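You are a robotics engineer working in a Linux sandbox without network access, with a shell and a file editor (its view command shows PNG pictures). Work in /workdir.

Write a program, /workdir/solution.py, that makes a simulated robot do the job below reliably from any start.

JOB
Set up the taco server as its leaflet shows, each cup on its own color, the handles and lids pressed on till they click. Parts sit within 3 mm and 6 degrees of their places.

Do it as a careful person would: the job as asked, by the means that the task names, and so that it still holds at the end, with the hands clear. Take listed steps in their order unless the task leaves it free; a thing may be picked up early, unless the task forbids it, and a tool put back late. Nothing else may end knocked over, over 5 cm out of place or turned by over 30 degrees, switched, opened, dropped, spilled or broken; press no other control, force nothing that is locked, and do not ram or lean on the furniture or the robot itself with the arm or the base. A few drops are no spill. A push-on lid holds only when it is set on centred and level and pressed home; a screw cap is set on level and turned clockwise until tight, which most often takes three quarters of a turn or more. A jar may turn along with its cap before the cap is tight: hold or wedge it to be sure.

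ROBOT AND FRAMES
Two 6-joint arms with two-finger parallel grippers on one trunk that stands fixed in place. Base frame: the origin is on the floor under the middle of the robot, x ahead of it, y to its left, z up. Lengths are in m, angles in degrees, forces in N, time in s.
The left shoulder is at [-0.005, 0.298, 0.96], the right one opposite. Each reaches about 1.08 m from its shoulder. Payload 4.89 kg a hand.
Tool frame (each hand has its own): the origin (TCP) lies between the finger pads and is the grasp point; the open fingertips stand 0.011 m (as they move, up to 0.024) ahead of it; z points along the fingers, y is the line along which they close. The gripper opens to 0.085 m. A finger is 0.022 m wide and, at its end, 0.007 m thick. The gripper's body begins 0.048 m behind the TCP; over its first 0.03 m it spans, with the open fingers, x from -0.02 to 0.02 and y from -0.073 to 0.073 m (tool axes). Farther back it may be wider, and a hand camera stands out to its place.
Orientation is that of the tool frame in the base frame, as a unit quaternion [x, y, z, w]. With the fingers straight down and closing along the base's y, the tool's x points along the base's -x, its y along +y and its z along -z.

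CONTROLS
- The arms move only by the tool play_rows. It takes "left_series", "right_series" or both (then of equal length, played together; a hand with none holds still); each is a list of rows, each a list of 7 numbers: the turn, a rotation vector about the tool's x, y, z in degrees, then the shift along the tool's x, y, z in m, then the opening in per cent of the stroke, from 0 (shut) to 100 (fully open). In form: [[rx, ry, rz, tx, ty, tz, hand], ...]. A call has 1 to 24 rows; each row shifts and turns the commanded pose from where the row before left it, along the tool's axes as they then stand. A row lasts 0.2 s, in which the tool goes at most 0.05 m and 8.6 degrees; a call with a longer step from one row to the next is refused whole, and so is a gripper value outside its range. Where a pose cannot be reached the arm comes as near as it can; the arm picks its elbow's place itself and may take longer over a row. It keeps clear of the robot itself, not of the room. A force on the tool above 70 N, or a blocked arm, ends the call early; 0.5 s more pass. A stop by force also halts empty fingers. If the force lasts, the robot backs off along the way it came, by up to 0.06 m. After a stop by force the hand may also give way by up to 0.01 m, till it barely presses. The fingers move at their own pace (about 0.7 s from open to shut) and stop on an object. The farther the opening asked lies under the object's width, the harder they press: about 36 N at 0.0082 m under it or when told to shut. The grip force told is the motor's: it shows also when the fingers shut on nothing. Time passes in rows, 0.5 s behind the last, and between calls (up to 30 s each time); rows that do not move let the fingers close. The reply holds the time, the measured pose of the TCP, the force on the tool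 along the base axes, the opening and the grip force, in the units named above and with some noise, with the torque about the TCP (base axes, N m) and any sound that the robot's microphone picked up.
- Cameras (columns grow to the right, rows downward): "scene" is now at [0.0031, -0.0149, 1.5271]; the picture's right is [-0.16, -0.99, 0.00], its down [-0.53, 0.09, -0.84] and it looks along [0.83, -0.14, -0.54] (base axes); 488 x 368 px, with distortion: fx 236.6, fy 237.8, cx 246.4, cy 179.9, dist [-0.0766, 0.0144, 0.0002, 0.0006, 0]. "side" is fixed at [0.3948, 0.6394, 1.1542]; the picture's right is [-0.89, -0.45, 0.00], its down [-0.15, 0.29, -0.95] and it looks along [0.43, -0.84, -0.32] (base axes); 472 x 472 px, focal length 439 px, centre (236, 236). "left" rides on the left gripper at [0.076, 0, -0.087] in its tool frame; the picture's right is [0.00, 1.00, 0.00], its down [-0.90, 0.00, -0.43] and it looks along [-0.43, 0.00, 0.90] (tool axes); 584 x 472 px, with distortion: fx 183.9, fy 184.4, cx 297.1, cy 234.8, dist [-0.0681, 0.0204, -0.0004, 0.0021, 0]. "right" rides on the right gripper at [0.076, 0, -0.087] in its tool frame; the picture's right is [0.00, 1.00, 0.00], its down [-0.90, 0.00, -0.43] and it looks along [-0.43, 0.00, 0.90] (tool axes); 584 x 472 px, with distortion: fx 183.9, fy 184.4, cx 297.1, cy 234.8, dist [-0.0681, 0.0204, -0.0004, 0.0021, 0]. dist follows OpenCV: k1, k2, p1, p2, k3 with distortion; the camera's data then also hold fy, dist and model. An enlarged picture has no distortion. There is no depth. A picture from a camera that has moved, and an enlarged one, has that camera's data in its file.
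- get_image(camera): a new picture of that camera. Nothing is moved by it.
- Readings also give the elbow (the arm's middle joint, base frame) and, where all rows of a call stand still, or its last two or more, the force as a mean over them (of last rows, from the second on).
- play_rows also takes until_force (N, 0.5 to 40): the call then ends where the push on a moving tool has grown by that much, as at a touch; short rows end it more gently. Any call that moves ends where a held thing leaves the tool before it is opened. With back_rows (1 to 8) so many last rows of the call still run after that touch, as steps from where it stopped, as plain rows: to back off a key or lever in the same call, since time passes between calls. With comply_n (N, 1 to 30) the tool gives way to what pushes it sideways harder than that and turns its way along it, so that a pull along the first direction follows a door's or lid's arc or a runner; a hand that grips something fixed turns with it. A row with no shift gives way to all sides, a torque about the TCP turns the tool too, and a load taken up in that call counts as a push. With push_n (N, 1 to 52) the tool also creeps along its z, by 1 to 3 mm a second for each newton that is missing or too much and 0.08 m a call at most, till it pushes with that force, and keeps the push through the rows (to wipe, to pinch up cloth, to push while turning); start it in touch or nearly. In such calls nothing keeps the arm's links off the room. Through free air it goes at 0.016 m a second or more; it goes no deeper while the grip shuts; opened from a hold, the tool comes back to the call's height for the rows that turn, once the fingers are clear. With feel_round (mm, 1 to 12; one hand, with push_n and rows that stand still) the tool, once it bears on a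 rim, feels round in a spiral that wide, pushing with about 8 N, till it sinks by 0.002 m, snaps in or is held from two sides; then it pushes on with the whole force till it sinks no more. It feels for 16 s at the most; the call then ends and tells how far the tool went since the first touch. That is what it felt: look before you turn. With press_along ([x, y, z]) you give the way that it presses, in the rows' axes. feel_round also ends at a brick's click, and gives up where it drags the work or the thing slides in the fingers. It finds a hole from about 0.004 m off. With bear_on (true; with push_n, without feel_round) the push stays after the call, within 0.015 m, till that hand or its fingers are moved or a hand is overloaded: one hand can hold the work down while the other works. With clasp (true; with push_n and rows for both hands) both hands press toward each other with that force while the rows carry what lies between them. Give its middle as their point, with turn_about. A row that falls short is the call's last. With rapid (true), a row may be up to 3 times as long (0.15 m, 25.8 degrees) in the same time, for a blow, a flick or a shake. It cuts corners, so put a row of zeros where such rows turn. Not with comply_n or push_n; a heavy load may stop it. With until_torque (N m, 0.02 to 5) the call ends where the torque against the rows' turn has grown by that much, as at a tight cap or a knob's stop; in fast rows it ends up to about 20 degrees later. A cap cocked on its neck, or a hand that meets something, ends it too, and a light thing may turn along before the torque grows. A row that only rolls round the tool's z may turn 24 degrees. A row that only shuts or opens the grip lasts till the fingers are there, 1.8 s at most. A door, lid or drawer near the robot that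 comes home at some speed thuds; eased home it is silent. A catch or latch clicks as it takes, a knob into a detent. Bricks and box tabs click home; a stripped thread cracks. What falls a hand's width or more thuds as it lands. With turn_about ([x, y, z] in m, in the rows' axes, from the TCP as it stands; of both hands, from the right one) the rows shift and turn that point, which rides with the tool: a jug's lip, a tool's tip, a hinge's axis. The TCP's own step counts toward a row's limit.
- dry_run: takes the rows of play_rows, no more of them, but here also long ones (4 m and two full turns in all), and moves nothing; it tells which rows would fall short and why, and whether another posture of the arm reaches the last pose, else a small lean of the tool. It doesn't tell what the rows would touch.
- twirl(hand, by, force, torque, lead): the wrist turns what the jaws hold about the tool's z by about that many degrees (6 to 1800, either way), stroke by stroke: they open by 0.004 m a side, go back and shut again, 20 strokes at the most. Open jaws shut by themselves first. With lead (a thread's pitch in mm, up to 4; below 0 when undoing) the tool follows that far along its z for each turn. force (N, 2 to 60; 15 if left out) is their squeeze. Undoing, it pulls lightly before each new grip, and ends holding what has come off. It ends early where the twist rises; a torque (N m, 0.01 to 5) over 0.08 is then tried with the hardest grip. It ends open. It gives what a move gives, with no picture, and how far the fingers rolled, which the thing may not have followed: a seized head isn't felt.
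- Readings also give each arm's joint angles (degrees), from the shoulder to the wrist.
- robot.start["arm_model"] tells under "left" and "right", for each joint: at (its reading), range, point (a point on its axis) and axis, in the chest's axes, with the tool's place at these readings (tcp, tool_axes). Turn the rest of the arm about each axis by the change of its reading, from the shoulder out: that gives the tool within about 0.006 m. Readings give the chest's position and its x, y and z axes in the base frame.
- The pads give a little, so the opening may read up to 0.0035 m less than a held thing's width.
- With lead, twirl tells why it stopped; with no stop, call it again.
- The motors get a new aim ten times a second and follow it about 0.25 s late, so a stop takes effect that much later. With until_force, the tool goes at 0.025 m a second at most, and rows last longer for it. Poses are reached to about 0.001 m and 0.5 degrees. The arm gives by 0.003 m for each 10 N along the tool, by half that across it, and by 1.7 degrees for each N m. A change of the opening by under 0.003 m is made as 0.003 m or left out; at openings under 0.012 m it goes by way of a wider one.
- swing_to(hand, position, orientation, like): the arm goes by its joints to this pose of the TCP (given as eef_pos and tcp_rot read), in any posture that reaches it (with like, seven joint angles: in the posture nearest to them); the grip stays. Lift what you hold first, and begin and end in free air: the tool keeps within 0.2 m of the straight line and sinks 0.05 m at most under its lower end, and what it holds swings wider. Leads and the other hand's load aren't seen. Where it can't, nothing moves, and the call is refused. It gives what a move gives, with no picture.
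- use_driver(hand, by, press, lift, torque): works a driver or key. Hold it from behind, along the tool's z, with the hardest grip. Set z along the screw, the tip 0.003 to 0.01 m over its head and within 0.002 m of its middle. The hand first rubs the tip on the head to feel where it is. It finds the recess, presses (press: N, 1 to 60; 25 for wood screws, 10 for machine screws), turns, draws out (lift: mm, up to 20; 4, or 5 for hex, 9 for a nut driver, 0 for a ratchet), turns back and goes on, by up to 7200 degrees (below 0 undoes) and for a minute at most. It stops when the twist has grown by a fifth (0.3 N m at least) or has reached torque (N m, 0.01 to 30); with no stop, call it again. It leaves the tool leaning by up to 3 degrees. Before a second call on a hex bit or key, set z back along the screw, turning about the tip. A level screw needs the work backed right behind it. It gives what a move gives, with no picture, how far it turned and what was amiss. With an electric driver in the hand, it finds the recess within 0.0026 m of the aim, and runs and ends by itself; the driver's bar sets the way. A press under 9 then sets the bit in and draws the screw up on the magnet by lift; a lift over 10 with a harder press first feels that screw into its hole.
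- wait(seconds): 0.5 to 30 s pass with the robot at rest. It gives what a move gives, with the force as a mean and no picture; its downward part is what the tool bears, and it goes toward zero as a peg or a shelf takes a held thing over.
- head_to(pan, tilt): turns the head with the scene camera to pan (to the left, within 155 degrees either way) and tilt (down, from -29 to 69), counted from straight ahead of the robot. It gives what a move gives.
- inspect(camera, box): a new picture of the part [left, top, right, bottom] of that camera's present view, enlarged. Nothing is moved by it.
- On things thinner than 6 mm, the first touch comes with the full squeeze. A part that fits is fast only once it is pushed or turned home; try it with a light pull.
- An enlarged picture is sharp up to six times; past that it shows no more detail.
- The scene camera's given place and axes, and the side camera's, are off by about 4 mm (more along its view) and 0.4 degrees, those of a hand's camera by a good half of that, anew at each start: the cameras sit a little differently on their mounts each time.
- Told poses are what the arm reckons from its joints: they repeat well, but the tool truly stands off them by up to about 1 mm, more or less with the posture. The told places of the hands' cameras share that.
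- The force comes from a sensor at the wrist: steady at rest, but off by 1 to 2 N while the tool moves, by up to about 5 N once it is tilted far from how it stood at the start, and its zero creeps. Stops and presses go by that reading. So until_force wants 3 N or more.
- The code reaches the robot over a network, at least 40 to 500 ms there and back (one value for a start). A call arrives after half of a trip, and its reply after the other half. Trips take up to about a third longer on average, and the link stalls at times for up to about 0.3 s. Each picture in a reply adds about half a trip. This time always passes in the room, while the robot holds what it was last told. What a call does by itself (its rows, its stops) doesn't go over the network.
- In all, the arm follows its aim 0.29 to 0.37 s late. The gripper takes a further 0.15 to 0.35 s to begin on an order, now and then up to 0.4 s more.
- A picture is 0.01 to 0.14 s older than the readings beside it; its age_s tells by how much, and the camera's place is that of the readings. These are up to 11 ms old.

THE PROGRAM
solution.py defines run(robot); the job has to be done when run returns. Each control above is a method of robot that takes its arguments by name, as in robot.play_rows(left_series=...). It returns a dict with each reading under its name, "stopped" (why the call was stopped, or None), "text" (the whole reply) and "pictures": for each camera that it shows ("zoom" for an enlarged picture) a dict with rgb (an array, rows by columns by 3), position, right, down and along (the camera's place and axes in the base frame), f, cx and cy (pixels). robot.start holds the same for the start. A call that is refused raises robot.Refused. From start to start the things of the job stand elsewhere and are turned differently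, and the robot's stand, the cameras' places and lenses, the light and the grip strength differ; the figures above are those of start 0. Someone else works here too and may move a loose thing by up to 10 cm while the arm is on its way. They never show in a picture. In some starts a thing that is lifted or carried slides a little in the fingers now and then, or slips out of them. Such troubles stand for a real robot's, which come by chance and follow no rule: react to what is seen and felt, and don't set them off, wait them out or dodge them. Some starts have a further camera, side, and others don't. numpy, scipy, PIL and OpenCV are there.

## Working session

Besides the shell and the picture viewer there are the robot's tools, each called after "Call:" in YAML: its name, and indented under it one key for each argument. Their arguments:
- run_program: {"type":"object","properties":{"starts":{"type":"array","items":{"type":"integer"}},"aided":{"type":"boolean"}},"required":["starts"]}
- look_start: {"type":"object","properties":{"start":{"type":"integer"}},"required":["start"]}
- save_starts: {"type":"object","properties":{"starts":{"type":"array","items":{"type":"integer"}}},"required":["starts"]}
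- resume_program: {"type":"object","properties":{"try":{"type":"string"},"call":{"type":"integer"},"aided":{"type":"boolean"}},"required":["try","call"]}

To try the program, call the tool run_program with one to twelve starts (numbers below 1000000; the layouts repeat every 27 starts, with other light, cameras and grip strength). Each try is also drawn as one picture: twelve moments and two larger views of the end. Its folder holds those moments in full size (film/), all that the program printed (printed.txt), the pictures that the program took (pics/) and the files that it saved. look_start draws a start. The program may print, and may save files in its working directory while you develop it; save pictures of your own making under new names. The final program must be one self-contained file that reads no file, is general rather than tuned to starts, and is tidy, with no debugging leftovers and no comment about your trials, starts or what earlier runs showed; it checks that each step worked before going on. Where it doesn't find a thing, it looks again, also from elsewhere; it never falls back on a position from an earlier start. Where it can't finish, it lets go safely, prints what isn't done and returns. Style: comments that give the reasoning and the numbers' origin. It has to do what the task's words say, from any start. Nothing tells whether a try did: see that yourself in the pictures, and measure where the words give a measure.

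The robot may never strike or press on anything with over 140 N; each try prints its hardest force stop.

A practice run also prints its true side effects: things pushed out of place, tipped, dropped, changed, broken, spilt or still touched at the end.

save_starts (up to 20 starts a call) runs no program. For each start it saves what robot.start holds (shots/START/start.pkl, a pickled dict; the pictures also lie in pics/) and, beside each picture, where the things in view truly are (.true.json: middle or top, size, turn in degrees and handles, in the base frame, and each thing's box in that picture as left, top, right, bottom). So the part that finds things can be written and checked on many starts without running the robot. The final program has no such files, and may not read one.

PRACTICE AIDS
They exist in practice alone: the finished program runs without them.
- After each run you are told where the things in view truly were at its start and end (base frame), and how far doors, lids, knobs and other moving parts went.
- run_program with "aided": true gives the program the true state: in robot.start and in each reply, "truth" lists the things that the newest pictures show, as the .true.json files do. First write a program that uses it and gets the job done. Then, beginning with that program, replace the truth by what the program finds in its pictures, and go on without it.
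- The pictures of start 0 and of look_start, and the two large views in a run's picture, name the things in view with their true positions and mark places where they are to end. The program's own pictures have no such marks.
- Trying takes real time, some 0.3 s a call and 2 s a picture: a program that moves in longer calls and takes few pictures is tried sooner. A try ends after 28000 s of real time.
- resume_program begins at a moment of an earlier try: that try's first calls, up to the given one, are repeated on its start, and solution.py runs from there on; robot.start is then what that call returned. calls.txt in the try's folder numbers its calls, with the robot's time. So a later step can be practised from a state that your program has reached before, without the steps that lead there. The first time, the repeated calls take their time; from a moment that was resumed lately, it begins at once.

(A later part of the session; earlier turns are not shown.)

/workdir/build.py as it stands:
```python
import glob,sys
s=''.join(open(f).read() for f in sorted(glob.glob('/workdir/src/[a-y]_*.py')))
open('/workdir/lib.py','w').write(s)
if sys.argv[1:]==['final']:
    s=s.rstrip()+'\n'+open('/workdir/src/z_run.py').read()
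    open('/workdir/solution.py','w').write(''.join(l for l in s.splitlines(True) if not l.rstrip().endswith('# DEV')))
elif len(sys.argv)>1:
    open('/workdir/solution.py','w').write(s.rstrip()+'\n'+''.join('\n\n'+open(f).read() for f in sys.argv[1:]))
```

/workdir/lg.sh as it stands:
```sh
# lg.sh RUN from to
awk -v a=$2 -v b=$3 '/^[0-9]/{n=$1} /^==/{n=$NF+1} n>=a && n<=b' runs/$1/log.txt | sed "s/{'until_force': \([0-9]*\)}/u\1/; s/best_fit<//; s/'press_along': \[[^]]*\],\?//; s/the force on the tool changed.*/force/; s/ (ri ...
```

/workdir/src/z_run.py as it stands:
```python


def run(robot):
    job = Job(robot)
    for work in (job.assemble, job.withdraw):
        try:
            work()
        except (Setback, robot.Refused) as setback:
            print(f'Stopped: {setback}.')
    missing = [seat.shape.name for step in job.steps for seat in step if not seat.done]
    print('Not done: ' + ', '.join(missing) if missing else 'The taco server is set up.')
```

```bash
cd /workdir; for r in 35 41; do echo "-- $r"; grep '^==\|^!!\|^>>' runs/032_start$r/log.txt | cut -c1-130; done; grep -h '^>>' runs/032_start{30,33,40}/log.txt | grep -v 'tilt 0 ' | cut -c1-130
```

```text
-- 35
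== divider 46
>> divider tilt 0 at [0.686 0.023 0.771] seat(r w6 t0>0 c1) 0s
>> divider tilt 0 at [0.686 0.023 0.771] seat(r w6 t0>0 c1) 0s
!! Trying again: DROP divider.
== divider 80
>> divider tilt 90 at [ 0.715 -0.29   0.764] edge(r w52 t0>0 c143) 28s
!! Trying again: the divider needs another grip.
== divider 103
>> divider tilt 90 at [ 0.715 -0.29   0.763] edge(r w52 t0>0 c176) 19s
>> divider tilt 90 at [0.591 0.141 0.744] seat(r w6 t90>15 c104) 0s
== divider 150
>> divider tilt 2 at [ 0.685 -0.012  0.771] seat(r w6 t2>0 c1) 0s
>> divider tilt 1 at [ 0.685 -0.012  0.771] seat(r w6 t1>0 c1) 0s
!! Trying again: DROP divider.
== divider 184
>> divider tilt 90 at [ 0.718 -0.279  0.764] edge(r w52 t0>0 c143) 12s
!! Trying again: stopped in row 6 (right hand): the held thing left the tool; the commanded pose is now the measured one.
== divider 215
>> divider tilt 90 at [ 0.697 -0.191  0.764] edge(r w52 t0>0 c159) 15s
>> divider tilt 90 at [0.59  0.14  0.744] seat(r w6 t90>15 c105) 0s
== divider 262
>> divider tilt 1 at [ 0.684 -0.049  0.771] seat(r w6 t1>0 c1) 0s
>> divider tilt 1 at [ 0.684 -0.049  0.771] seat(r w6 t1>0 c1) 0s
!! Trying again: DROP divider.
== divider 296
>> divider tilt 67 at [ 0.693 -0.149  0.755] edge(r w41 t20>32 c204) 27s
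!! Trying again: the jaws missed the divider.
== divider 324
>> divider tilt 11 at [ 0.689 -0.119  0.774] push(r w0 t20>20 c2) 34s
>> divider tilt 11 at [ 0.689 -0.119  0.773] push(r w0 t20>20 c2) 34s
>> divider tilt 73 at [ 0.702 -0.144  0.755] edge(r w42 t17>5 c210) 19s
>> divider tilt 90 at [0.592 0.141 0.744] seat(r w6 t90>15 c105) 0s
== divider 394
>> divider tilt 1 at [ 0.683 -0.085  0.771] seat(r w6 t1>0 c1) 0s
>> divider tilt 1 at [ 0.686 -0.085  0.771] seat(r w6 t1>0 c1) 0s
!! Trying again: DROP divider.
== divider 428
== tie rod 434
>> tie rod tilt 0 at [ 0.911 -0.354  0.767] seat(r w6 t37>37 c45) 0s
!! Trying again: DROP tie rod.
== tie rod 466
>> tie rod tilt 4 at [ 0.784 -0.461  0.764] seat(r w6 t36>36 c60) 0s
!! ALL DONE
-- 41
== divider 45
>> divider tilt 1 at [ 0.72  -0.005  0.77 ] seat(r w6 t1>0 c1) 0s
>> divider tilt 1 at [ 0.72  -0.006  0.77 ] seat(r w6 t1>0 c1) 0s
!! Trying again: DROP divider.
== divider 79
>> divider tilt 13 at [ 0.731 -0.076  0.779] seat(r w6 t13>0 c76) 0s
>> divider tilt 13 at [ 0.73  -0.076  0.779] seat(r w6 t13>0 c76) 0s
== divider 102
>> divider tilt 1 at [ 0.72  -0.042  0.77 ] seat(r w6 t1>0 c0) 0s
>> divider tilt 1 at [ 0.72  -0.042  0.77 ] seat(r w6 t1>0 c0) 0s
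!! Trying again: DROP divider.
== divider 136
>> divider tilt 90 at [ 0.76  -0.278  0.763] edge(r w52 t0>0 c153) 13s
>> divider tilt 90 at [0.592 0.121 0.743] seat(r w6 t90>15 c109) 0s
!! Trying again: the jaws missed the divider.
== divider 194
>> divider tilt 90 at [0.616 0.078 0.743] edge(r w52 t0>0 c152) 19s
>> divider tilt 90 at [0.591 0.12  0.743] seat(r w6 t90>15 c139) 0s
== divider 240
>> divider tilt 0 at [ 0.72  -0.078  0.77 ] seat(r w6 t0>0 c0) 0s
>> divider tilt 0 at [ 0.721 -0.088  0.77 ] seat(r w6 t0>0 c8) 0s
!! Trying again: DROP divider.
== divider 274
== divider 277
>> divider tilt 0 at [ 0.72  -0.113  0.77 ] seat(r w6 t0>0 c0) 0s
>> divider tilt 0 at [ 0.72  -0.122  0.77 ] seat(r w6 t0>0 c0) 0s
!! Trying again: DROP divider.
== divider 311
>> divider tilt 90 at [ 0.753 -0.213  0.763] edge(r w42 t0>0 c233) 11s
>> divider tilt 90 at [0.591 0.121 0.743] seat(r w6 t90>15 c109) 0s
== tie rod 359
>> tie rod tilt 0 at [ 0.907 -0.339  0.766] seat(r w6 t37>37 c68) 0s
!! ALL DONE
>> divider tilt 1 at [ 0.721 -0.006  0.77 ] seat(r w6 t1>0 c0) 0s
>> divider tilt 1 at [ 0.721 -0.006  0.77 ] seat(r w6 t1>0 c0) 0s
>> divider tilt 90 at [ 0.733 -0.346  0.763] edge(r w52 t0>0 c143) 26s
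>> divider tilt 90 at [0.591 0.123 0.743] seat(r w6 t90>15 c108) 0s
>> divider tilt 1 at [ 0.721 -0.043  0.77 ] seat(r w6 t1>0 c0) 0s
>> divider tilt 1 at [ 0.721 -0.042  0.769] seat(r w6 t1>0 c0) 0s
>> divider tilt 1 at [ 0.721 -0.079  0.77 ] seat(r w6 t1>0 c0) 0s
>> divider tilt 1 at [ 0.721 -0.078  0.77 ] seat(r w6 t1>0 c0) 0s
>> divider tilt 90 at [ 0.733 -0.231  0.763] edge(r w52 t0>0 c143) 25s
>> divider tilt 90 at [0.592 0.123 0.743] seat(r w6 t90>15 c108) 0s
>> divider tilt 1 at [ 0.667 -0.002  0.77 ] seat(r w6 t1>0 c0) 1s
>> divider tilt 1 at [ 0.667 -0.001  0.769] seat(r w6 t1>0 c0) 0s
>> divider tilt 1 at [ 0.671 -0.037  0.77 ] seat(r w6 t1>0 c0) 0s
>> divider tilt 1 at [ 0.672 -0.036  0.77 ] seat(r w6 t1>0 c0) 0s
>> tie rod tilt 15 at [ 0.853 -0.374  0.746] table(r w16 t2>2 c142) 17s
>> tie rod tilt 90 at [ 0.724 -0.723  0.746] seat(r w6 t8>8 c3) 0s
>> divider tilt 1 at [ 0.725 -0.088  0.77 ] seat(r w6 t1>0 c13) 0s
>> divider tilt 1 at [ 0.726 -0.088  0.769] seat(r w6 t1>0 c14) 0s
>> divider tilt 93 at [ 0.741 -0.125  0.761] edge(r w52 t3>2 c160) 29s
>> divider tilt 90 at [0.589 0.12  0.743] seat(r w6 t90>15 c110) 0s
>> tie rod tilt 75 at [ 0.679 -0.206  0.766] seat(r w6 t2>0 c3) 0s
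```

```bash
cd /workdir && bash lg.sh 032_start41 160 174 170; echo; bash lg.sh 032_start35 184 193 170
```

```text
160 r 18 75.0 [.6219, .1197, .8827] F [1.8, .5, 3.0] w .0644 .2 
162 r 16 75.0 [.5841, .1188, .8858] F [.4, -.4, -1.1] w .0644 .1 
 fit divider free_fit<close_look .84 [112, 116, 108, 84] [ .2 .1 .2 -0. -.8 0. ]
 fit divider free_fit<close_look .75 [112, 116, 108, 84] [-.2 -.1 .2 0. .8 .1]
 fit divider free_fit<close_look .78 [112, 116, 108, 85] [ .1 -0. .1 0. 0. -0. ]
 fit divider free_fit<close_look .70 [112, 116, 108, 85] [-.1 0. .1 -0. -0. 0. ]
>> divider tilt 90 at [.592 .121 .743] seat(r w6 t90>15 c109) 0s
 misfit divider [0. 0. 0.] .0
166 r 22 25.8 [.504, .1046, .7431] F [.9, -1.7, -5.0] w .022 .0 
 fit divider look .59 [42] [ .1 -.1 0. -0. 0. .2]
 fit divider look .60 [42] [ .1 -.4 -.1 -.4 0. .2]
168 r 4 21.1 [.504, .1046, .7432] F [.8, -1.8, -5.0] w .0181 .1 
169 r 4 21.1 u10 [.5522, .1177, .7435] F [.8, -1.8, -5.2] w .0181 .1 
170 r 1 .0 [.5521, .1176, .7435] F [.7, -1.7, -5.4] w .0 29.9 
171 r 1 21.1 [.5521, .1177, .7435] F [.6, -1.6, -5.5] w .0181 .1 
172 r 7 21.1 [.5039, .1045, .7437] F [1.6, -1.5, -5.5] w .0181 .1 
!! Trying again: the jaws missed the divider.
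174 r 20 21.1 [.6236, .048, .9113] F [-1.5, .0, -1.1] w .0181 .0 

== divider 184
 misfit divider [-32.8 -13.5 -12.9] 9.0
>> divider tilt 90 at [ .718 -.279 .764] edge(r w52 t0>0 c143) 12s
 misfit divider [-438.5 -179.6 -32.8] 117.0
185 r 11 79.7 [.7183, -.2788, .8328] F [.6, -.5, .0] w .068 .1 
 fit divider look .94 [80] [ .2 -.1 .3 0. 0. -0. ]
 fit divider look .94 [80] [ .2 -.1 .3 0. 0. -0. ]
187 r 4 75.0 [.7182, -.2788, .833] F [.5, -.4, .1] w .0639 .0 
188 r 4 75.0 u10 [.7182, -.2798, .7826] F [.2, -.4, .4] w .0639 .1 
189 r 1 49.2 [.7182, -.2798, .7829] F [.5, .0, .6] w .0517 34.3 
190 r 5 49.2 [.718, -.2798, .8075] F [.7, -.6, -.5] w .0517 33.6 
191 r 18 49.2 [.6742, -.137, .8377] F [.5, -.9, -.2] w .0399 .1 stopped in row 6: the held thing left the tool 
!! Trying again: stopped in row 6: the held thing left the tool.
192 r 4 49.2 [.6743, -.1373, .8377] F [.9, -.6, -.1] w .0428 .0 
193 r 1 75.0 [.6742, -.1373, .8378] F [.6, -.4, -.3] w .0639 .1 
```

```bash
cd /workdir && cat src/e_arm.py src/f_room.py
```

```text
# --------------------------------------------------------------------------
# The robot
# --------------------------------------------------------------------------

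STROKE = 85.3 * MM
PAD_HALF_WIDTH = 11 * MM
ROW_SHIFT, ROW_TURN, ROWS_A_CALL = 0.04, 8.0, 24  # a little under what play_rows allows


def tip_ahead(opening):
    """How far the fingertips stand ahead of the TCP: they swing on links 57 mm long."""
    return np.sqrt(0.057 ** 2 - (opening / 2 - 0.006) ** 2) - 0.0325


def hand_boxes(opening):
    """Boxes round the gripper in the tool's frame, as measured in pictures of it."""
    tip, half = tip_ahead(opening) / MM, opening / 2 / MM
    boxes = [((-19, -48 - 0.7 * half, tip - 75), (19, 48 + 0.7 * half, tip - 60)),  # links
             ((-20, -64 - 0.3 * half, -100), (20, 64 + 0.3 * half, tip - 75)),
             ((-38, -38, -220), (38, 38, -90)),    # body
             ((-56, -17, -126), (-30, 17, -80)),   # the box on its back
             ((84, -17, -125), (100, 17, -82)),    # camera
             ((38, -17, -125), (84, 17, -91))]
    for side in (1, -1):
        for wide, inner, outer, back, front in ((11, 0, 6.5, 38, 0),      # pad
                                                (7.5, 6.5, 13.5, 45, 7),  # its carrier
                                                (14, 0, 32, 60, 42)):     # knuckle
            low, high = sorted((side * (half + inner), side * (half + outer)))
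            boxes.append(((-wide, low, tip - back), (wide, high, tip - front)))
    return np.array(boxes) * MM


def between(start, end, step=ROW_SHIFT, long_way=False):
    """Poses from start (left out) to end, at most one row apart.

    The turn about the vertical is made on its own, so that what is held stays upright.
    """
    change = end[:3, :3] @ start[:3, :3].T
    yaw = np.degrees(np.arctan2(change[1, 0] - change[0, 1], change[0, 0] + change[1, 1]))
    rest = six_of(turn(Z, -yaw) @ end @ inv(start))[3:]
    yaw -= long_way * np.copysign(360, yaw)
    way = place_of(end) - place_of(start)
    count = int(max(norm(way) / step, np.hypot(yaw, norm(rest)) / ROW_TURN)) + 1
    share = np.arange(1, count + 1) / count
    return moved_to(turn(Z, yaw * share) @ turn(rest, share) @ start,
                    place_of(start) + share[:, None] * way)


class Camera:
    """A camera's lens and place, so as to ask for the enlarged picture of some points."""

    SHARPEST = 6  # an enlarged picture gains no detail past this

    def __init__(self, rig, name, arm=None):
        self.rig, self.name, self.arm = rig, name, arm
        self.lens = rig.robot.start['pictures'][name]
        self.size = np.array(self.lens['rgb'].shape[1::-1])
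        self.mount = inv(self.carrier) @ camera_pose(self.lens)
        self.error = np.eye(4)  # from its told pose to its true one
        self.trued = False

    @property
    def carrier(self):
        return self.arm.pose if self.arm else np.eye(4)

    def view(self, points):
        lens = self.lens
        local = carry(inv(self.carrier @ self.mount @ self.error), points)
        flat = np.clip(local[:, :2] / np.maximum(local[:, 2:], 0.01), -2, 2)
        k1, k2 = lens.get('dist', (0, 0))[:2]
        square = dot(flat, flat)[:, None]
        pixels = (lens['cx'], lens['cy']) + lens['f'] * flat * (1 + square * (k1 + k2 * square))
        low, high = np.clip([pixels.min(0), pixels.max(0)], 0, self.size)
        half = max(((high - low) / self.size).max(), 1 / self.SHARPEST) * self.size / 2
        middle = np.clip((low + high) / 2, half, self.size - half)
        box = [int(round(v)) for v in (*(middle - half), *(middle + half))]
        picture = self.rig.robot.inspect(camera=self.name, box=box)['pictures']['zoom']
        return View(picture, camera_pose(picture) @ self.error, self.rig.screens())


class Arm:
    """One arm with its gripper and its camera."""

    LEAST_ELBOW = 9    # nearer to full stretch the arm follows its rows badly
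    WRIST_RANGE = 173  # its stop is at 175
    WRIST_FOLD = 269   # the first wrist joint's stop is at 273
    LEAST_SKEW = 18    # the wrist locks where the tool comes parallel to the elbow's axis

    def __init__(self, rig, side):
        self.rig, self.side = rig, side
        model = rig.robot.start['arm_model'][side]
        joints = np.array(model['point']) + rig.readings['chest position']
        across, tool = unit(model['axis'][1]), unit(model['axis'][6])
        self.root = joints[0]
        self.upper = norm(np.cross(joints[3] - joints[1], across))
        self.fore = norm(np.cross(joints[4] - joints[3], across))
        # The upper arm, the forearm and the hand each swing in a plane of their own.
        self.planes = (joints[[1, 3, 5]] - self.root) @ across
        to_tcp = np.array(model['tcp']) - model['point'][5]
        self.wrist_link, self.hand_length = norm(np.cross(to_tcp, tool)), abs(to_tcp @ tool)
        self.aim, self.opening = self.pose, self.width  # as last asked for
        self.camera = Camera(rig, side, self)
        # The part in the hand, its pose in the tool's frame, and its width between the pads.
        self.held = self.hold = self.held_width = None

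    def reading(self, name):
        return self.rig.readings[f'{self.side}_{name}']

    @property
    def pose(self):
        pose = shift(self.reading('eef_pos'))
        pose[:3, :3] = Rotation.from_quat(self.reading('tcp_rot')).as_matrix()
        return pose

    @property
    def width(self):
        return self.reading('width')

    @property
    def is_holding(self):
        """Empty jaws press only when they are shut; at rest the force reads under 0.4 N."""
        return self.width > 2 * MM and self.reading('gripper_force') > 0.7

    def posture(self, poses):
        """The arm, elbow up, for tool poses: its links, its wrist's roll, and its strain.

        A link is a capsule: two ends and a radius. The strain grows toward the
        joints' limits and is infinite where the arm does not get there.
        """
        tcp, along = place_of(poses), poses[..., :3, 2]
        hand = tcp - self.hand_length * along
        away = hand - self.root
        distance = np.maximum(norm(away[..., :2]), 0.15)
        bearing = np.radians(heading(away)) - np.arcsin(self.planes[2] / distance)
        out = np.stack([np.cos(bearing), np.sin(bearing), 0 * bearing], -1)
        across = np.cross(Z, out)
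        link = unit(np.cross(along, across))
        middle = hand - self.wrist_link * link
        wrist = middle + (self.planes[1] - self.planes[2]) * across
        far, high = dot(wrist - self.root, out), (wrist - self.root)[..., 2]
        stretch = np.hypot(far, high)
        bend = (stretch ** 2 - self.upper ** 2 - self.fore ** 2) / (2 * self.upper * self.fore)
        rise = np.arctan2(high, far) + np.arccos(np.clip(
            (stretch ** 2 + self.upper ** 2 - self.fore ** 2) / (2 * stretch * self.upper), -1, 1))
        upper = self.upper * (np.cos(rise)[..., None] * out + np.sin(rise)[..., None] * Z)
        shoulder = self.root + self.planes[0] * across
        elbow = self.root + self.planes[1] * across + upper
        back = -poses[..., :3, 0]
        roll = np.degrees(np.arctan2(dot(np.cross(link, back), along), dot(link, back)))
        bend = np.degrees(np.arccos(np.clip(bend, -1, 1)))
        fold = 90 + bend + np.degrees(np.arctan2(link[..., 2], dot(link, out)) - rise)
        skew = 90 - np.abs(angle_between(along, across) - 90)
        to_spare = np.min([bend - self.LEAST_ELBOW, self.WRIST_RANGE - np.abs(roll),
                           self.WRIST_FOLD - fold, skew - self.LEAST_SKEW], 0)
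        # With the wrist folded, the gripper may come round to the forearm.
        palm, forearm = tcp - 0.1 * along - wrist, unit(elbow - wrist)
        apart = norm(palm - np.maximum(dot(palm, forearm), 0)[..., None] * forearm)
        reached = (to_spare > 0) & (far > 0.1) & (apart > 0.13)
        links = [(shoulder, shoulder + upper, 0.07), (shoulder + upper, elbow, 0.07),
                 (elbow, wrist, 0.05), (wrist + 0.02 * unit(wrist - middle), middle, 0.045),
                 (middle - 0.02 * link, hand, 0.045), (hand - 0.02 * along, tcp - 0.17 * along, 0.04)]
        return links, roll, np.where(reached, np.maximum(25 - to_spare, 0) ** 2 / 15, np.inf)

    def spheres(self, poses):
        """Centres and radii of spheres that cover the arm from its elbow on."""
        links = self.posture(poses)[0][1:]
        centres = [a + share * (b - a) for a, b, _ in links for share in (0, 0.25, 0.5, 0.75, 1)]
        return np.stack(centres, -2), np.repeat([link[2] for link in links], 5)

    def screens(self):
        """The arm as boxes that hide things from the cameras."""
        screens = [(self.pose, hand_boxes(self.width))]
        for a, b, radius in self.posture(self.pose)[0]:
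            box = np.outer((-0.72, 0.72), [radius] * 3) + [0 * Z, norm(b - a) * Z]
            screens.append((shift(a) @ turn_onto(Z + 1e-6 * X, b - a), [box]))
        return screens

    def rows(self, poses):
        """The rows that lead through the poses."""
        hand = float(np.clip(100 * self.opening / STROKE, 0, 100))
        steps = [six_of(inv(a) @ b).round(9).tolist() for a, b in zip([self.aim, *poses], poses)]
        return [[*step[3:], *step[:3], hand] for step in steps]

    def manages(self, path):
        """Does the robot agree that it can follow a path? Only a steeply tilted hand leaves doubt."""
        if path[:, 2, 2].max() < -0.5:
            return True
        rows = self.rows(path[::-(len(path) // ROWS_A_CALL + 1)][::-1])
        return 'would fall short' not in self.rig.robot.dry_run(**{f'{self.side}_series': rows})['text']

    def play(self, poses, **options):
        """Play a row for each pose. Gives the reason of a stop, if any."""
        rows = self.rows(poses)
        for first in range(0, len(rows), ROWS_A_CALL):
            series = {f'{self.side}_series': rows[first:first + ROWS_A_CALL]}
            stopped = self.rig.note(self.rig.robot.play_rows(**series, **options))
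            if stopped:
                return stopped
        return None

    def follow(self, poses, settle=1, **options):
        """Go through the poses, and stand still for some rows at the end."""
        path = [self.aim, *poses]
        stopped = self.play(path[1:] + path[-1:] * settle, **options)
        # Rows go on from the commanded pose, which the tool misses by half a millimetre at
        # random. Only a stop, giving way or falling short puts that pose where the tool is.
        miss = six_of(inv(path[-1]) @ self.pose)
        gave_way = stopped or 'push_n' in options or norm(miss[:3]) > 3 * MM
        self.aim = path[-1] @ motion(miss * (1 if gave_way else 0.25))
        return stopped

    def move(self, pose, step=0.02, **options):
        return self.follow(between(self.aim, pose, step), **options)

    def nudge(self, way, step=0.02, **options):
        return self.move(shift(way) @ self.aim, step, **options)

    def push(self, way, force, seconds=1.0, **options):
        """Creep along a direction till the tool pushes with that force."""
        along = [float(v) for v in swing(inv(self.pose), way)]
        return self.follow([], int(seconds / 0.2), push_n=force, press_along=along, **options)

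    def jaws(self, opening):
        self.opening = opening
        return self.play([self.aim])

    def pinch_lightly(self, width, doubt):
        """Close on a brittle thing a little farther each time, till it is held with about 2 N.

        That takes 0.3 to 0.8 mm of squeeze, and half a millimetre more may crack it.
        """
        opening, firm = width + doubt, 0
        # The first firm touch may only have turned the thing square.
        while firm < 2 and opening > width - 1.2 * MM - doubt:
            self.jaws(opening + 3.5 * MM)  # the jaws make no smaller steps
            self.jaws(opening)
            firm += self.reading('gripper_force') > 1.8
            opening -= 0.085 * MM if firm else 0.17 * MM


class Rig:
    """The robot with its newest readings."""

    def __init__(self, robot):
        self.robot = robot
        self.readings = dict(robot.start)
        self.clicked = False  # has a snap fit been heard since this was last reset?
        self.arms = [Arm(self, 'right'), Arm(self, 'left')]
        self.head = Camera(self, 'scene')

    def note(self, reply):
        self.readings.update(reply)
        self.clicked |= 'snap' in str(reply.get('heard'))
        return reply.get('stopped')

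    def screens(self):
        return [screen for arm in self.arms for screen in arm.screens()]

    def other(self, arm):
        return self.arms[arm is self.arms[0]]

    def face(self, point):
        """Turn the head to a point."""
        way = point - place_of(self.head.mount)
        tilt = np.clip(90 - angle_between(way, -Z), 0, 68)
        self.note(self.robot.head_to(pan=float(heading(way)), tilt=float(tilt)))
        self.head.mount = camera_pose(self.robot.get_image(camera='scene')['pictures']['scene'])


# --------------------------------------------------------------------------
# The table, what stands on it, and ways through it
# --------------------------------------------------------------------------

CELL = 4 * MM


def skin(shape):
    """Points on a part's surface, each with a radius, for keeping clear of it."""
    radii = np.abs(shape.wire[:, 12])
    points = [np.c_[shape.wire[:, :3], radii][radii < 6 * MM]]
    step = max(6 * MM, shape.radius / 25)
    for low, high in shape.solids:
        grid = filling(low, high, step)
        grid = grid[(grid[:, 2] == high[2]) | (grid[:, 0] == low[0])]  # its top and its front
        if shape.round_about == 2:
            grid = grid[norm(grid[:, :2]) <= high[0]]
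        points.append(np.c_[grid, np.zeros(len(grid))])
    return np.vstack(points)


def gap_to(cloud, pose, boxes, enough):
    """The least distance from boxes at a pose to the cloud, or enough if it is more."""
    local = carry(inv(pose), cloud[:, :3])
    reach = enough + cloud[:, 3:]
    near = ((local > boxes[:, 0].min(0) - reach) & (local < boxes[:, 1].max(0) + reach)).all(1)
    if not near.any():
        return enough
    beyond = np.maximum(boxes[:, 0] - local[near, None], local[near, None] - boxes[:, 1])
    distance = norm(np.maximum(beyond, 0)) + np.minimum(beyond.max(-1), 0)
    return min(enough, (distance.min(1) - cloud[near, 3]).min())


class Part:
    """One part of the kit and where it was last seen."""

    def __init__(self, shape, pose):
        self.shape, self.pose = shape, pose
        self.skin = skin(shape)
        self.seated = False
        self.astray = False  # has it fallen, so that it may lie or lean in any way?

    @property
    def middle(self):
        return carry(self.pose, self.shape.middle)

    def cloud(self):
        return np.c_[carry(self.pose, self.skin[:, :3]), self.skin[:, 3] - self.shape.give * self.seated]

    def surround(self, margin):
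        """The corners of a box round the part, for aiming a camera."""
        return carry(self.pose, corners_of([self.shape.bounds + [[-margin], [margin]]]))


class Room:
    """The table top as a grid of cells, the parts on it, and the walls along its far edges."""

    GRID_X, GRID_Y = np.arange(0.3, 1.5, CELL), np.arange(-1.2, 0.9, CELL)
    HOLDER_HEIGHT = 30 * MM  # the dividers' stand and the shells' rack are no higher
    POST_HEIGHT = 0.22       # a strange thing may carry posts that are too thin to be mapped
    LINK_DISC = cv2.getStructuringElement(cv2.MORPH_ELLIPSE, (29, 29))  # a link's width, in cells

    def __init__(self, rig):
        self.rig = rig
        self.height = 0.74  # a usual table, until the base on it is measured
        self.base, self.parts = None, []
        self.walls = []  # (a point on it, its normal into the room)
        self.front = np.eye(4)  # the pose of the table's front edge
        self.clutter = np.zeros((0, 4))
        self.roof = np.zeros((len(self.GRID_X), len(self.GRID_Y)))  # the arms' links stay over it
        self.top = self.bare = self.low = self.strange = self.roof > 0

    @property
    def cells(self):
        return lattice(self.GRID_X, self.GRID_Y, [self.height]).reshape(*self.top.shape, 3)

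    def cell_of(self, points):
        """The indices of the cells under some points."""
        steps = np.rint((points[..., :2] - (self.GRID_X[0], self.GRID_Y[0])) / CELL).astype(int)
        return tuple(np.moveaxis(np.clip(steps, 0, np.array(self.top.shape) - 1), -1, 0))

    def find_edges(self, view):
        """Outline the table. Its back and its right end are taken for walls."""
        shown, index = view.spot(carry(inv(view.pose), self.cells))
        table = ndimage.binary_opening(shown & view.colours['table'][index], iterations=4)
        labels, _ = ndimage.label(table)
        sizes = np.bincount(labels[table])
        table &= sizes[labels] > 0.1 * sizes.max()
        corners = cv2.boxPoints(cv2.minAreaRect(self.cells[table][:, :2].astype(np.float32)))
        corners = np.c_[corners, np.zeros(4)]
        sides = [((a + b) / 2, unit(corners.mean(0) - (a + b) / 2))
                 for a, b in zip(corners, np.roll(corners, 1, 0))]
        self.top = np.all([(self.cells - point) @ normal > 0 for point, normal in sides], 0)
        *self.walls, (point, normal) = [max(sides, key=lambda side: side[1] @ way) for way in (Y, -X, X)]
        self.put_front(point, normal)

    def put_front(self, point, normal):
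        self.front = shift((*point[:2], self.height)) @ turn(Z, heading(normal))
        self.top = self.top & ((self.cells - place_of(self.front)) @ normal > 0)

    def find_clutter(self, views):
        """Map all that is no known part. Space is empty where a view shows the table through it."""
        def sightings(points):
            empty, filled = np.zeros((2, *points.shape[:-1]), bool)
            for view in views:
                shown, index = view.spot(carry(inv(view.pose), points))
                table = ndimage.binary_opening(view.colours['table'])[index]
                empty, filled = empty | (shown & table), filled | shown
            return empty, filled & ~empty

        self.bare, covered = sightings(self.cells)
        holders = [part for part in self.parts if part.shape in (BASE, DIVIDER, SHELL)]
        # What has no holder of its own leaves bare table behind.
        self.bare |= self.distance_from([self.base, *set(self.parts) - set(holders)]) < 0.012
        self.bare &= self.top
        covered &= ndimage.binary_erosion(self.top, iterations=3)
        covered = ndimage.binary_opening(covered & (self.distance_from(self.parts) > 6 * MM))
        columns = self.cells[:, :, None] + np.arange(0, 0.16, 2 * CELL)[:, None] * Z
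        solid = np.zeros(columns.shape[:-1], bool)
        solid[covered] = np.cumprod(~sightings(columns[covered])[0], 1)
        # No view shows the table through the space over a wide holder.
        self.low = self.low | (self.distance_from(holders) < 0.1)
        solid &= ~self.low[..., None] | (columns[..., 2] < self.height + self.HOLDER_HEIGHT)
        points = columns[solid & ~ndimage.binary_erosion(solid, border_value=1)]
        self.clutter = np.c_[points, np.full(len(points), CELL)]
        strange = self.top & ~self.bare & ~self.low & (self.distance_from(self.parts) > 0.06)
        self.strange = ndimage.binary_opening(strange, iterations=4)

    def map_roof(self):
        """Note for each cell how high things stand within a link's radius of it."""
        roof, cloud = self.height * self.top + self.POST_HEIGHT * self.strange, self.obstacles()
        np.maximum.at(roof, self.cell_of(cloud), cloud[:, 2])
        self.roof = cv2.dilate(roof, self.LINK_DISC)

    def distance_from(self, parts):
        """Each cell's distance from the nearest of the parts, seen from above."""
        free = np.ones_like(self.top)
        free[self.cell_of(np.vstack([part.cloud() for part in parts]))] = False
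        return ndimage.distance_transform_edt(free) * CELL

    def put_base(self, pose):
        """Note where the base is; what sits on it goes along."""
        change = pose @ inv(self.base.pose)
        for part in self.parts:
            if part is self.base or part.seated:
                part.pose = change @ part.pose

    @property
    def landmark(self):
        """The wire model by which the base is measured."""
        dividers = sum(part.seated and part.shape is DIVIDER for part in self.parts)
        return RACK if dividers == len(SLOTS_X) else BASE

    def is_on_base(self, point):
        return (np.abs(carry(inv(self.base.pose), point)) < BASE.bounds[1])[:2].all()

    def obstacles(self, but=None):
        """Points, each with a radius, on all that stands on the table and along its front edge."""
        apart = [but, *[arm.held for arm in self.rig.arms]]
        edge = carry(self.front, lattice([0], span(0.8, CELL), [-CELL]))
        return np.vstack([self.clutter, np.c_[edge, np.zeros(len(edge))],
                          *[part.cloud() for part in self.parts if part not in apart]])

    def screens(self, but=None):
        """The boxes that may hide a part. What sits in the base also hides its hole's rim."""
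        rim = np.array([[-1], [1]]) * 2 * MM * (but is self.base)
        return [(part.pose, part.shape.solids + rim * (-0.2 if part.shape is DIVIDER else 1))
                for part in self.parts if part is not but]

    def allows(self, arm, poses, mind_other=False, leeway=0.0):
        """Which tool poses does the arm reach with its links clear of the room (and the other arm)?"""
        allowed = np.isfinite(arm.posture(poses)[2])
        centres, radii = arm.spheres(poses)
        hand = carry(poses, corners_of(hand_boxes(STROKE)[:6]))
        allowed = allowed & (centres[..., 2] - radii > self.roof[self.cell_of(centres)] + 0.02 - leeway).all(-1)
        for point, normal in self.walls:
            allowed = allowed & ((centres - point) @ normal > radii + 0.02 - leeway).all(-1)
            allowed = allowed & ((hand - point) @ normal > 0.004 - 0.5 * leeway).all(-1)
        if mind_other:
            other = self.rig.other(arm)
            theirs = np.vstack([other.spheres(other.pose)[0], place_of(other.pose)])
            ours = np.concatenate([centres, hand], -2)
            allowed = allowed & (norm(ours[..., None, :] - theirs) > 0.13).all((-1, -2))
        return allowed

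    def clearance(self, pose, opening, cloud, enough, load=None):
        """The gap round the hand (and its load: a shape and its pose in the hand), up to enough."""
        bodies = [(pose, hand_boxes(opening))]
        if load:
            bodies.append((pose @ load[1], np.array(load[0].solids)))
        corners = np.vstack([carry(at, corners_of(boxes)) for at, boxes in bodies])
        local = carry(inv(self.base.pose), corners)
        over_base = local[(np.abs(local[:, :2]) < BASE.bounds[1, :2]).all(1), 2]
        local = carry(inv(self.front), corners)
        over_table = local[local[:, 0] > -2 * MM, 2] + 1.5 * MM  # the fingertips may graze it
        return min([*(gap_to(cloud, *body, enough) for body in bodies), *over_base, *over_table])

    def raised(self, arm, pose, height):
        """The pose lifted to that height, and drawn toward the shoulder if it has to be."""
        pose = shift(Z * max(0.0, height - pose[2, 3])) @ pose
        inward = unit((arm.root - place_of(pose)) * (1, 1, 0))
        poses = shift(np.arange(0, 0.1, 0.005)[:, None] * inward) @ pose
        return poses[np.argmax(self.allows(arm, poses))]

    def passable(self, arm, path):
        """Can the arm follow these poses without its wrist running into a stop?"""
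        return (self.allows(arm, path, mind_other=True, leeway=5 * MM).all()
                and np.abs(np.diff(arm.posture(path)[1])).max(initial=0) < 90)

    def eased(self, arm, pose):
        """The pose drawn in to the table's front and no steeper than 45 degrees: there it can turn round."""
        along = swing(pose, Z)
        righted = turn(unit(np.cross(along, -Z)), max(angle_between(along, -Z) - 45, 0)) @ pose
        poses = moved_to(turn(Z, span(90, 10)) @ righted, (0.68, 0.6 * arm.root[1], pose[2, 3]))
        poses = poses[np.argsort(np.abs(arm.posture(poses)[1] - 0.8 * arm.posture(pose)[1]))]
        return next((each for each in poses if self.passable(arm, between(pose, each))), poses[0])

    def route(self, arm, goal):
        """The lowest way to the goal that passes everything by 15 mm: up, across and down."""
        self.map_roof()
        start, room, cloud = arm.aim, 0.015, self.obstacles()
        load = arm.held and (arm.held.shape, arm.hold)
        opening = max(arm.width, arm.opening)
        needed = [min(self.clearance(end, opening, cloud, room, load) - 2 * MM, 0.01)
                  for end in (start, goal)]
        for height in max(start[2, 3], goal[2, 3]) + np.arange(0, 0.25, 0.01):
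            up, over = self.raised(arm, start, height), self.raised(arm, goal, height)
            for stops, long_way in itertools.product(
                    ([up, over], [self.eased(arm, up), self.eased(arm, over)]), (False, True)):
                legs = [(start, up, needed[0]), (up, stops[0], room), (*stops, room),
                        (stops[1], over, room), (over, goal, needed[1])]
                legs = [(between(a, b, long_way=long_way and i == 2), gap)
                        for i, (a, b, gap) in enumerate(legs) if i == 0 or not np.allclose(a, b, atol=1e-5)]
                path = np.concatenate([poses for poses, _ in legs])
                # The first leg may be leaving a tight spot.
                if (self.passable(arm, path[len(legs[0][0]) - 1:])
                        and all(self.clearance(pose, opening, cloud, gap, load) >= gap
                                for poses, gap in legs[::-1] for pose in poses)
                        and arm.manages(path)):
                    # A standing row ends each leg, or the arm would cut the corner.
                    return [pose for poses, _ in legs for pose in (*poses, poses[-1])]
        raise Setback(f'the {arm.side} arm finds no clear way')

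    def travel(self, arm, goal):
        stopped = arm.follow(self.route(arm, goal))
        if stopped or norm(place_of(goal) - place_of(arm.pose)) > 0.01:
            raise Setback(stopped or f'the {arm.side} arm did not get there')

    def lookout(self, arm, point, distance, toward=-Z, spins=(0, 45, -45, 90, -90)):
        """A tool pose from which the hand's camera sees a point, as nearly along toward as can be."""
        out = unit((point - arm.root) * (1, 1, 0))
        spin, lean, sway, off_axis = lattice(spins, range(0, 50, 10), (0, 15, -15, 30, -30),
                                             (-15, -5, 5, 15)).T
        poses = (turn(np.cross(out, Z), lean) @ turn(out, sway) @ turn_onto(-Z, toward)
                 @ turn(Z, spin) @ DOWN)
        # The fingers come into the picture 30 degrees off the tool's axis.
        sight = np.einsum('nij,nj->ni', poses[:, :3, :3], swing(turn(-Y, off_axis), Z))
        poses = moved_to(poses, point - distance * sight - swing(poses, place_of(arm.camera.mount)))
        cost = (angle_between(sight, toward) + 0.1 * np.abs(spin - spins[0])
                + 0.2 * (lean + np.abs(sway)) + 0.5 * np.abs(off_axis - 5))
        cost += 100 * self.strange[self.cell_of(carry(poses, corners_of(hand_boxes(STROKE))))].any(-1)
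        cost[~self.allows(arm, poses)] = np.inf
        cloud = self.obstacles()
        for i in np.argsort(cost):
            if np.isfinite(cost[i]) and self.clearance(poses[i], STROKE, cloud, 0.02) >= 0.02:
                return poses[i]
        raise Setback(f'the {arm.side} camera finds no place to look from')
```

```bash
cd /workdir && sed -i "1s/.*/ODDS={'shell':.45,'':0}; Job.PATIENCE=6; STEPS=7; CAP=1100/" dev_inject.py && python3 build.py dev_log.py dev_inject.py dev_job.py; df -h /workdir | tail -1
```

```text
/dev/vda        252G  6.3G   75G   8% /
```

Call:
run_program:
  starts: [45,46,86,92,67]
  aided: true

```text
start 45: the program ran to its end; ended at 1801 s after 843 calls; force stops 0; side effects: none; picture: runs/033_start45/film.png
truly, at the start (base frame, m): taco server base middle [0.752, -0.316, 0.75], turned -93.0 degrees; rack divider middle [0.72, 0.016, 0.77], turned -105.0 degrees; rack divider middle [0.711, -0.018, 0.77], turned -105.0 degrees; rack divider middle [0.701, -0.053, 0.77], turned -105.0 degrees; rack divider middle [0.692, -0.088, 0.77], turned -105.0 degrees; taco shell middle [0.919, 0.032, 0.775], turned -96.0 degrees; taco shell middle [0.914, -0.022, 0.775], turned -96.0 degrees; taco shell middle [0.909, -0.076, 0.775], turned -96.0 degrees; tie rod middle [0.908, -0.34, 0.766], turned -180.0 degrees; guacamole cup middle [0.729, -0.567, 0.759], turned -12.0 degrees; dip spoon middle [0.948, -0.4, 0.79], turned -90.0 degrees; salsa cup middle [0.791, -0.741, 0.759], turned 35.0 degrees; dip spoon middle [0.948, -0.435, 0.79], turned -90.0 degrees; sour cream cup middle [0.651, -0.711, 0.759], turned 148.0 degrees; dip spoon middle [0.948, -0.47, 0.79], turned -90.0 degrees; carrying handle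 middle [0.948, -0.225, 0.771], turned 0.0 degrees
truly, at the end (base frame, m): taco server base middle [0.752, -0.316, 0.75], turned -93.0 degrees; rack divider middle [0.751, -0.336, 0.776], turned -93.0 degrees; rack divider middle [0.753, -0.292, 0.776], turned -92.0 degrees; rack divider middle [0.755, -0.248, 0.776], turned -93.0 degrees; rack divider middle [0.757, -0.205, 0.776], turned -93.0 degrees; taco shell middle [0.588, 0.135, 0.752], turned 9.0 degrees; taco shell middle [0.756, -0.225, 0.787], turned -92.0 degrees; taco shell middle [0.752, -0.314, 0.787], turned -93.0 degrees; tie rod middle [0.823, -0.277, 0.785], turned 177.0 degrees; guacamole cup middle [0.813, -0.395, 0.77], turned -13.0 degrees; dip spoon middle [0.683, -0.433, 0.791], turned -92.0 degrees; salsa cup middle [0.75, -0.392, 0.77], turned 99.0 degrees; dip spoon middle [0.747, -0.436, 0.791], turned -92.0 degrees; sour cream cup middle [0.685, -0.389, 0.77], turned -121.0 degrees; dip spoon middle [0.811, -0.439, 0.791], turned -93.0 degrees; carrying handle middle [0.746, -0.464, 0.774], turned -93.0 degrees
371 DROP shell. | 450 fallen shell is not in sight. | 541 DROP shell. | 612 no shell is in sight and in reach. | 670 jaws missed shell. | 724 fallen shell is not in sight. | 756 shell is not where it was. | 810 fallen shell is not in sight. | 842 shell is not where it was. | 842 Stopped: a step cannot be finished | 843 ['shell'] |

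start 46: the program ran to its end; ended at 1214 s after 637 calls; force stops 0; side effects: none; picture: runs/033_start46/film.png
truly, at the start (base frame, m): taco server base middle [0.73, -0.329, 0.75], turned -83.0 degrees; rack divider middle [0.708, 0.008, 0.77], turned -109.0 degrees; rack divider middle [0.697, -0.026, 0.77], turned -109.0 degrees; rack divider middle [0.685, -0.06, 0.77], turned -109.0 degrees; rack divider middle [0.673, -0.094, 0.77], turned -109.0 degrees; taco shell middle [0.907, 0.03, 0.775], turned -102.0 degrees; taco shell middle [0.896, -0.023, 0.775], turned -102.0 degrees; taco shell middle [0.885, -0.076, 0.775], turned -102.0 degrees; tie rod middle [0.885, -0.336, 0.766], turned 178.0 degrees; guacamole cup middle [0.71, -0.6, 0.759], turned 50.0 degrees; dip spoon middle [0.923, -0.398, 0.79], turned -92.0 degrees; salsa cup middle [0.955, -0.637, 0.759], turned -84.0 degrees; dip spoon middle [0.922, -0.433, 0.79], turned -92.0 degrees; sour cream cup middle [0.94, -0.539, 0.759], turned 76.0 degrees; dip spoon middle [0.921, -0.468, 0.79], turned -92.0 degrees; carrying handle middle [0.929, -0.223, 0.771], turned -2.0 degrees
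truly, at the end (base frame, m): taco server base middle [0.729, -0.33, 0.75], turned -83.0 degrees; rack divider middle [0.732, -0.35, 0.776], turned -83.0 degrees; rack divider middle [0.727, -0.306, 0.776], turned -83.0 degrees; rack divider middle [0.722, -0.262, 0.776], turned -83.0 degrees; rack divider middle [0.716, -0.219, 0.776], turned -83.0 degrees; taco shell middle [0.719, -0.241, 0.787], turned -83.0 degrees; taco shell middle [0.73, -0.329, 0.787], turned -83.0 degrees; taco shell middle [0.724, -0.286, 0.787], turned -83.0 degrees; tie rod middle [0.793, -0.28, 0.785], turned 7.0 degrees; guacamole cup middle [0.802, -0.398, 0.77], turned 44.0 degrees; dip spoon middle [0.68, -0.457, 0.791], turned -83.0 degrees; salsa cup middle [0.739, -0.405, 0.77], turned -72.0 degrees; dip spoon middle [0.744, -0.449, 0.791], turned -84.0 degrees; sour cream cup middle [0.676, -0.413, 0.77], turned 85.0 degrees; dip spoon middle [0.807, -0.442, 0.791], turned -83.0 degrees; carrying handle middle [0.712, -0.183, 0.774], turned -84.0 degrees
367 DROP shell. | 439 shell does not sit right. | 542 shell is not where it was. | 637 ALL DONE |

start 86: the program ran to its end; ended at 896 s after 496 calls; force stops 0; side effects: none; picture: runs/033_start86/film.png
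truly, at the start (base frame, m): taco server base middle [0.737, -0.327, 0.75], turned -99.0 degrees; rack divider middle [0.691, 0.017, 0.77], turned -86.0 degrees; rack divider middle [0.693, -0.019, 0.77], turned -86.0 degrees; rack divider middle [0.696, -0.055, 0.77], turned -86.0 degrees; rack divider middle [0.698, -0.091, 0.77], turned -86.0 degrees; taco shell middle [0.924, 0.036, 0.775], turned -91.0 degrees; taco shell middle [0.923, -0.018, 0.775], turned -91.0 degrees; taco shell middle [0.922, -0.072, 0.775], turned -91.0 degrees; tie rod middle [0.894, -0.342, 0.766], turned -179.0 degrees; guacamole cup middle [0.932, -0.577, 0.759], turned -94.0 degrees; dip spoon middle [0.936, -0.401, 0.79], turned -89.0 degrees; salsa cup middle [0.655, -0.576, 0.759], turned 145.0 degrees; dip spoon middle [0.937, -0.436, 0.79], turned -89.0 degrees; sour cream cup middle [0.755, -0.582, 0.759], turned -57.0 degrees; dip spoon middle [0.937, -0.471, 0.79], turned -89.0 degrees; carrying handle middle [0.932, -0.226, 0.771], turned 1.0 degrees
truly, at the end (base frame, m): taco server base middle [0.736, -0.327, 0.75], turned -100.0 degrees; rack divider middle [0.732, -0.346, 0.776], turned -100.0 degrees; rack divider middle [0.74, -0.303, 0.776], turned -100.0 degrees; rack divider middle [0.747, -0.26, 0.776], turned -100.0 degrees; rack divider middle [0.754, -0.216, 0.776], turned -100.0 degrees; taco shell middle [0.752, -0.238, 0.787], turned -99.0 degrees; taco shell middle [0.736, -0.325, 0.787], turned -100.0 degrees; taco shell middle [0.744, -0.281, 0.787], turned -100.0 degrees; tie rod middle [0.811, -0.297, 0.785], turned 170.0 degrees; guacamole cup middle [0.787, -0.413, 0.77], turned -59.0 degrees; dip spoon middle [0.652, -0.435, 0.791],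 turned -100.0 degrees; salsa cup middle [0.723, -0.402, 0.77], turned 163.0 degrees; dip spoon middle [0.715, -0.446, 0.791], turned -100.0 degrees; sour cream cup middle [0.66, -0.391, 0.77], turned -36.0 degrees; dip spoon middle [0.778, -0.456, 0.791], turned -100.0 degrees; carrying handle middle [0.761, -0.181, 0.774], turned 80.0 degrees
353 spoon did not come along. | 496 ALL DONE |

start 92: the program ran to its end; ended at 1166 s after 601 calls; force stops 0; side effects: none; picture: runs/033_start92/film.png
truly, at the start (base frame, m): taco server base middle [0.763, -0.368, 0.75], turned -86.0 degrees; rack divider middle [0.723, -0.042, 0.77], turned -104.0 degrees; rack divider middle [0.715, -0.077, 0.77], turned -104.0 degrees; rack divider middle [0.706, -0.112, 0.77], turned -104.0 degrees; rack divider middle [0.697, -0.147, 0.77], turned -104.0 degrees; taco shell middle [0.973, 0.008, 0.767], turned -175.0 degrees; taco shell middle [0.881, -0.096, 0.775], turned -82.0 degrees; taco shell middle [0.889, -0.149, 0.775], turned -82.0 degrees; tie rod middle [0.908, -0.39, 0.766], turned -180.0 degrees; guacamole cup middle [0.787, -0.593, 0.759], turned -88.0 degrees; dip spoon middle [0.948, -0.45, 0.79], turned -90.0 degrees; salsa cup middle [0.96, -0.593, 0.759], turned -7.0 degrees; dip spoon middle [0.948, -0.485, 0.79], turned -90.0 degrees; sour cream cup middle [1.068, -0.669, 0.759], turned 134.0 degrees; dip spoon middle [0.948, -0.52, 0.79], turned -90.0 degrees; carrying handle middle [0.976, -0.232, 0.747], turned 30.0 degrees
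truly, at the end (base frame, m): taco server base middle [0.763, -0.368, 0.75], turned -86.0 degrees; rack divider middle [0.765, -0.388, 0.776], turned -86.0 degrees; rack divider middle [0.762, -0.344, 0.776], turned -86.0 degrees; rack divider middle [0.759, -0.3, 0.776], turned -86.0 degrees; rack divider middle [0.756, -0.256, 0.776], turned -86.0 degrees; taco shell middle [0.76, -0.322, 0.787], turned 94.0 degrees; taco shell middle [0.757, -0.279, 0.787], turned -86.0 degrees; taco shell middle [0.763, -0.366, 0.787], turned -86.0 degrees; tie rod middle [0.829, -0.321, 0.785], turned 4.0 degrees; guacamole cup middle [0.833, -0.439, 0.77], turned -99.0 degrees; dip spoon middle [0.835, -0.484, 0.791], turned -86.0 degrees; salsa cup middle [0.769, -0.444, 0.77], turned 6.0 degrees; dip spoon middle [0.771, -0.487, 0.791], turned -86.0 degrees; sour cream cup middle [0.705, -0.448, 0.77], turned 141.0 degrees; dip spoon middle [0.708, -0.491, 0.791], turned -86.0 degrees; carrying handle middle [0.773, -0.516, 0.774], turned -86.0 degrees
385 DROP shell. | 441 DROP shell. | 601 ALL DONE |

start 67: the program ran to its end; ended at 1191 s after 581 calls; force stops 0; side effects: none; picture: runs/033_start67/film.png
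truly, at the start (base frame, m): taco server base middle [0.716, -0.31, 0.75], turned 90.0 degrees; rack divider middle [0.732, 0.019, 0.77], turned -93.0 degrees; rack divider middle [0.73, -0.017, 0.77], turned -93.0 degrees; rack divider middle [0.728, -0.053, 0.77], turned -93.0 degrees; rack divider middle [0.726, -0.089, 0.77], turned -93.0 degrees; taco shell middle [0.884, 0.077, 0.767], turned 95.0 degrees; taco shell middle [0.892, -0.045, 0.775], turned -83.0 degrees; taco shell middle [0.898, -0.099, 0.775], turned -83.0 degrees; tie rod middle [0.908, -0.34, 0.766], turned -180.0 degrees; guacamole cup middle [0.655, -0.585, 0.759], turned 83.0 degrees; dip spoon middle [0.948, -0.4, 0.79], turned -90.0 degrees; salsa cup middle [0.948, -0.606, 0.759], turned -176.0 degrees; dip spoon middle [0.948, -0.435, 0.79], turned -90.0 degrees; sour cream cup middle [0.817, -0.532, 0.759], turned 172.0 degrees; dip spoon middle [0.948, -0.47, 0.79], turned -90.0 degrees; carrying handle middle [0.971, -0.194, 0.769], turned 28.0 degrees
truly, at the end (base frame, m): taco server base middle [0.716, -0.31, 0.75], turned 90.0 degrees; rack divider middle [0.716, -0.422, 0.776], turned 90.0 degrees; rack divider middle [0.716, -0.378, 0.776], turned 90.0 degrees; rack divider middle [0.716, -0.334, 0.776], turned 90.0 degrees; rack divider middle [0.716, -0.291, 0.776], turned 90.0 degrees; taco shell middle [0.716, -0.4, 0.787], turned 90.0 degrees; taco shell middle [0.715, -0.312, 0.787], turned -90.0 degrees; taco shell middle [0.716, -0.355, 0.787], turned -90.0 degrees; tie rod middle [0.647, -0.353, 0.785], turned 0.0 degrees; guacamole cup middle [0.652, -0.234, 0.77], turned 139.0 degrees; dip spoon middle [0.78, -0.19, 0.791], turned 90.0 degrees; salsa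 cup middle [0.716, -0.234, 0.77], turned -158.0 degrees; dip spoon middle [0.715, -0.19, 0.791], turned 90.0 degrees; sour cream cup middle [0.78, -0.234, 0.77], turned 79.0 degrees; dip spoon middle [0.651, -0.19, 0.791], turned 90.0 degrees; carrying handle middle [0.716, -0.162, 0.774], turned 90.0 degrees
205 held thing left tool. | 479 DROP shell. | 581 ALL DONE |
```

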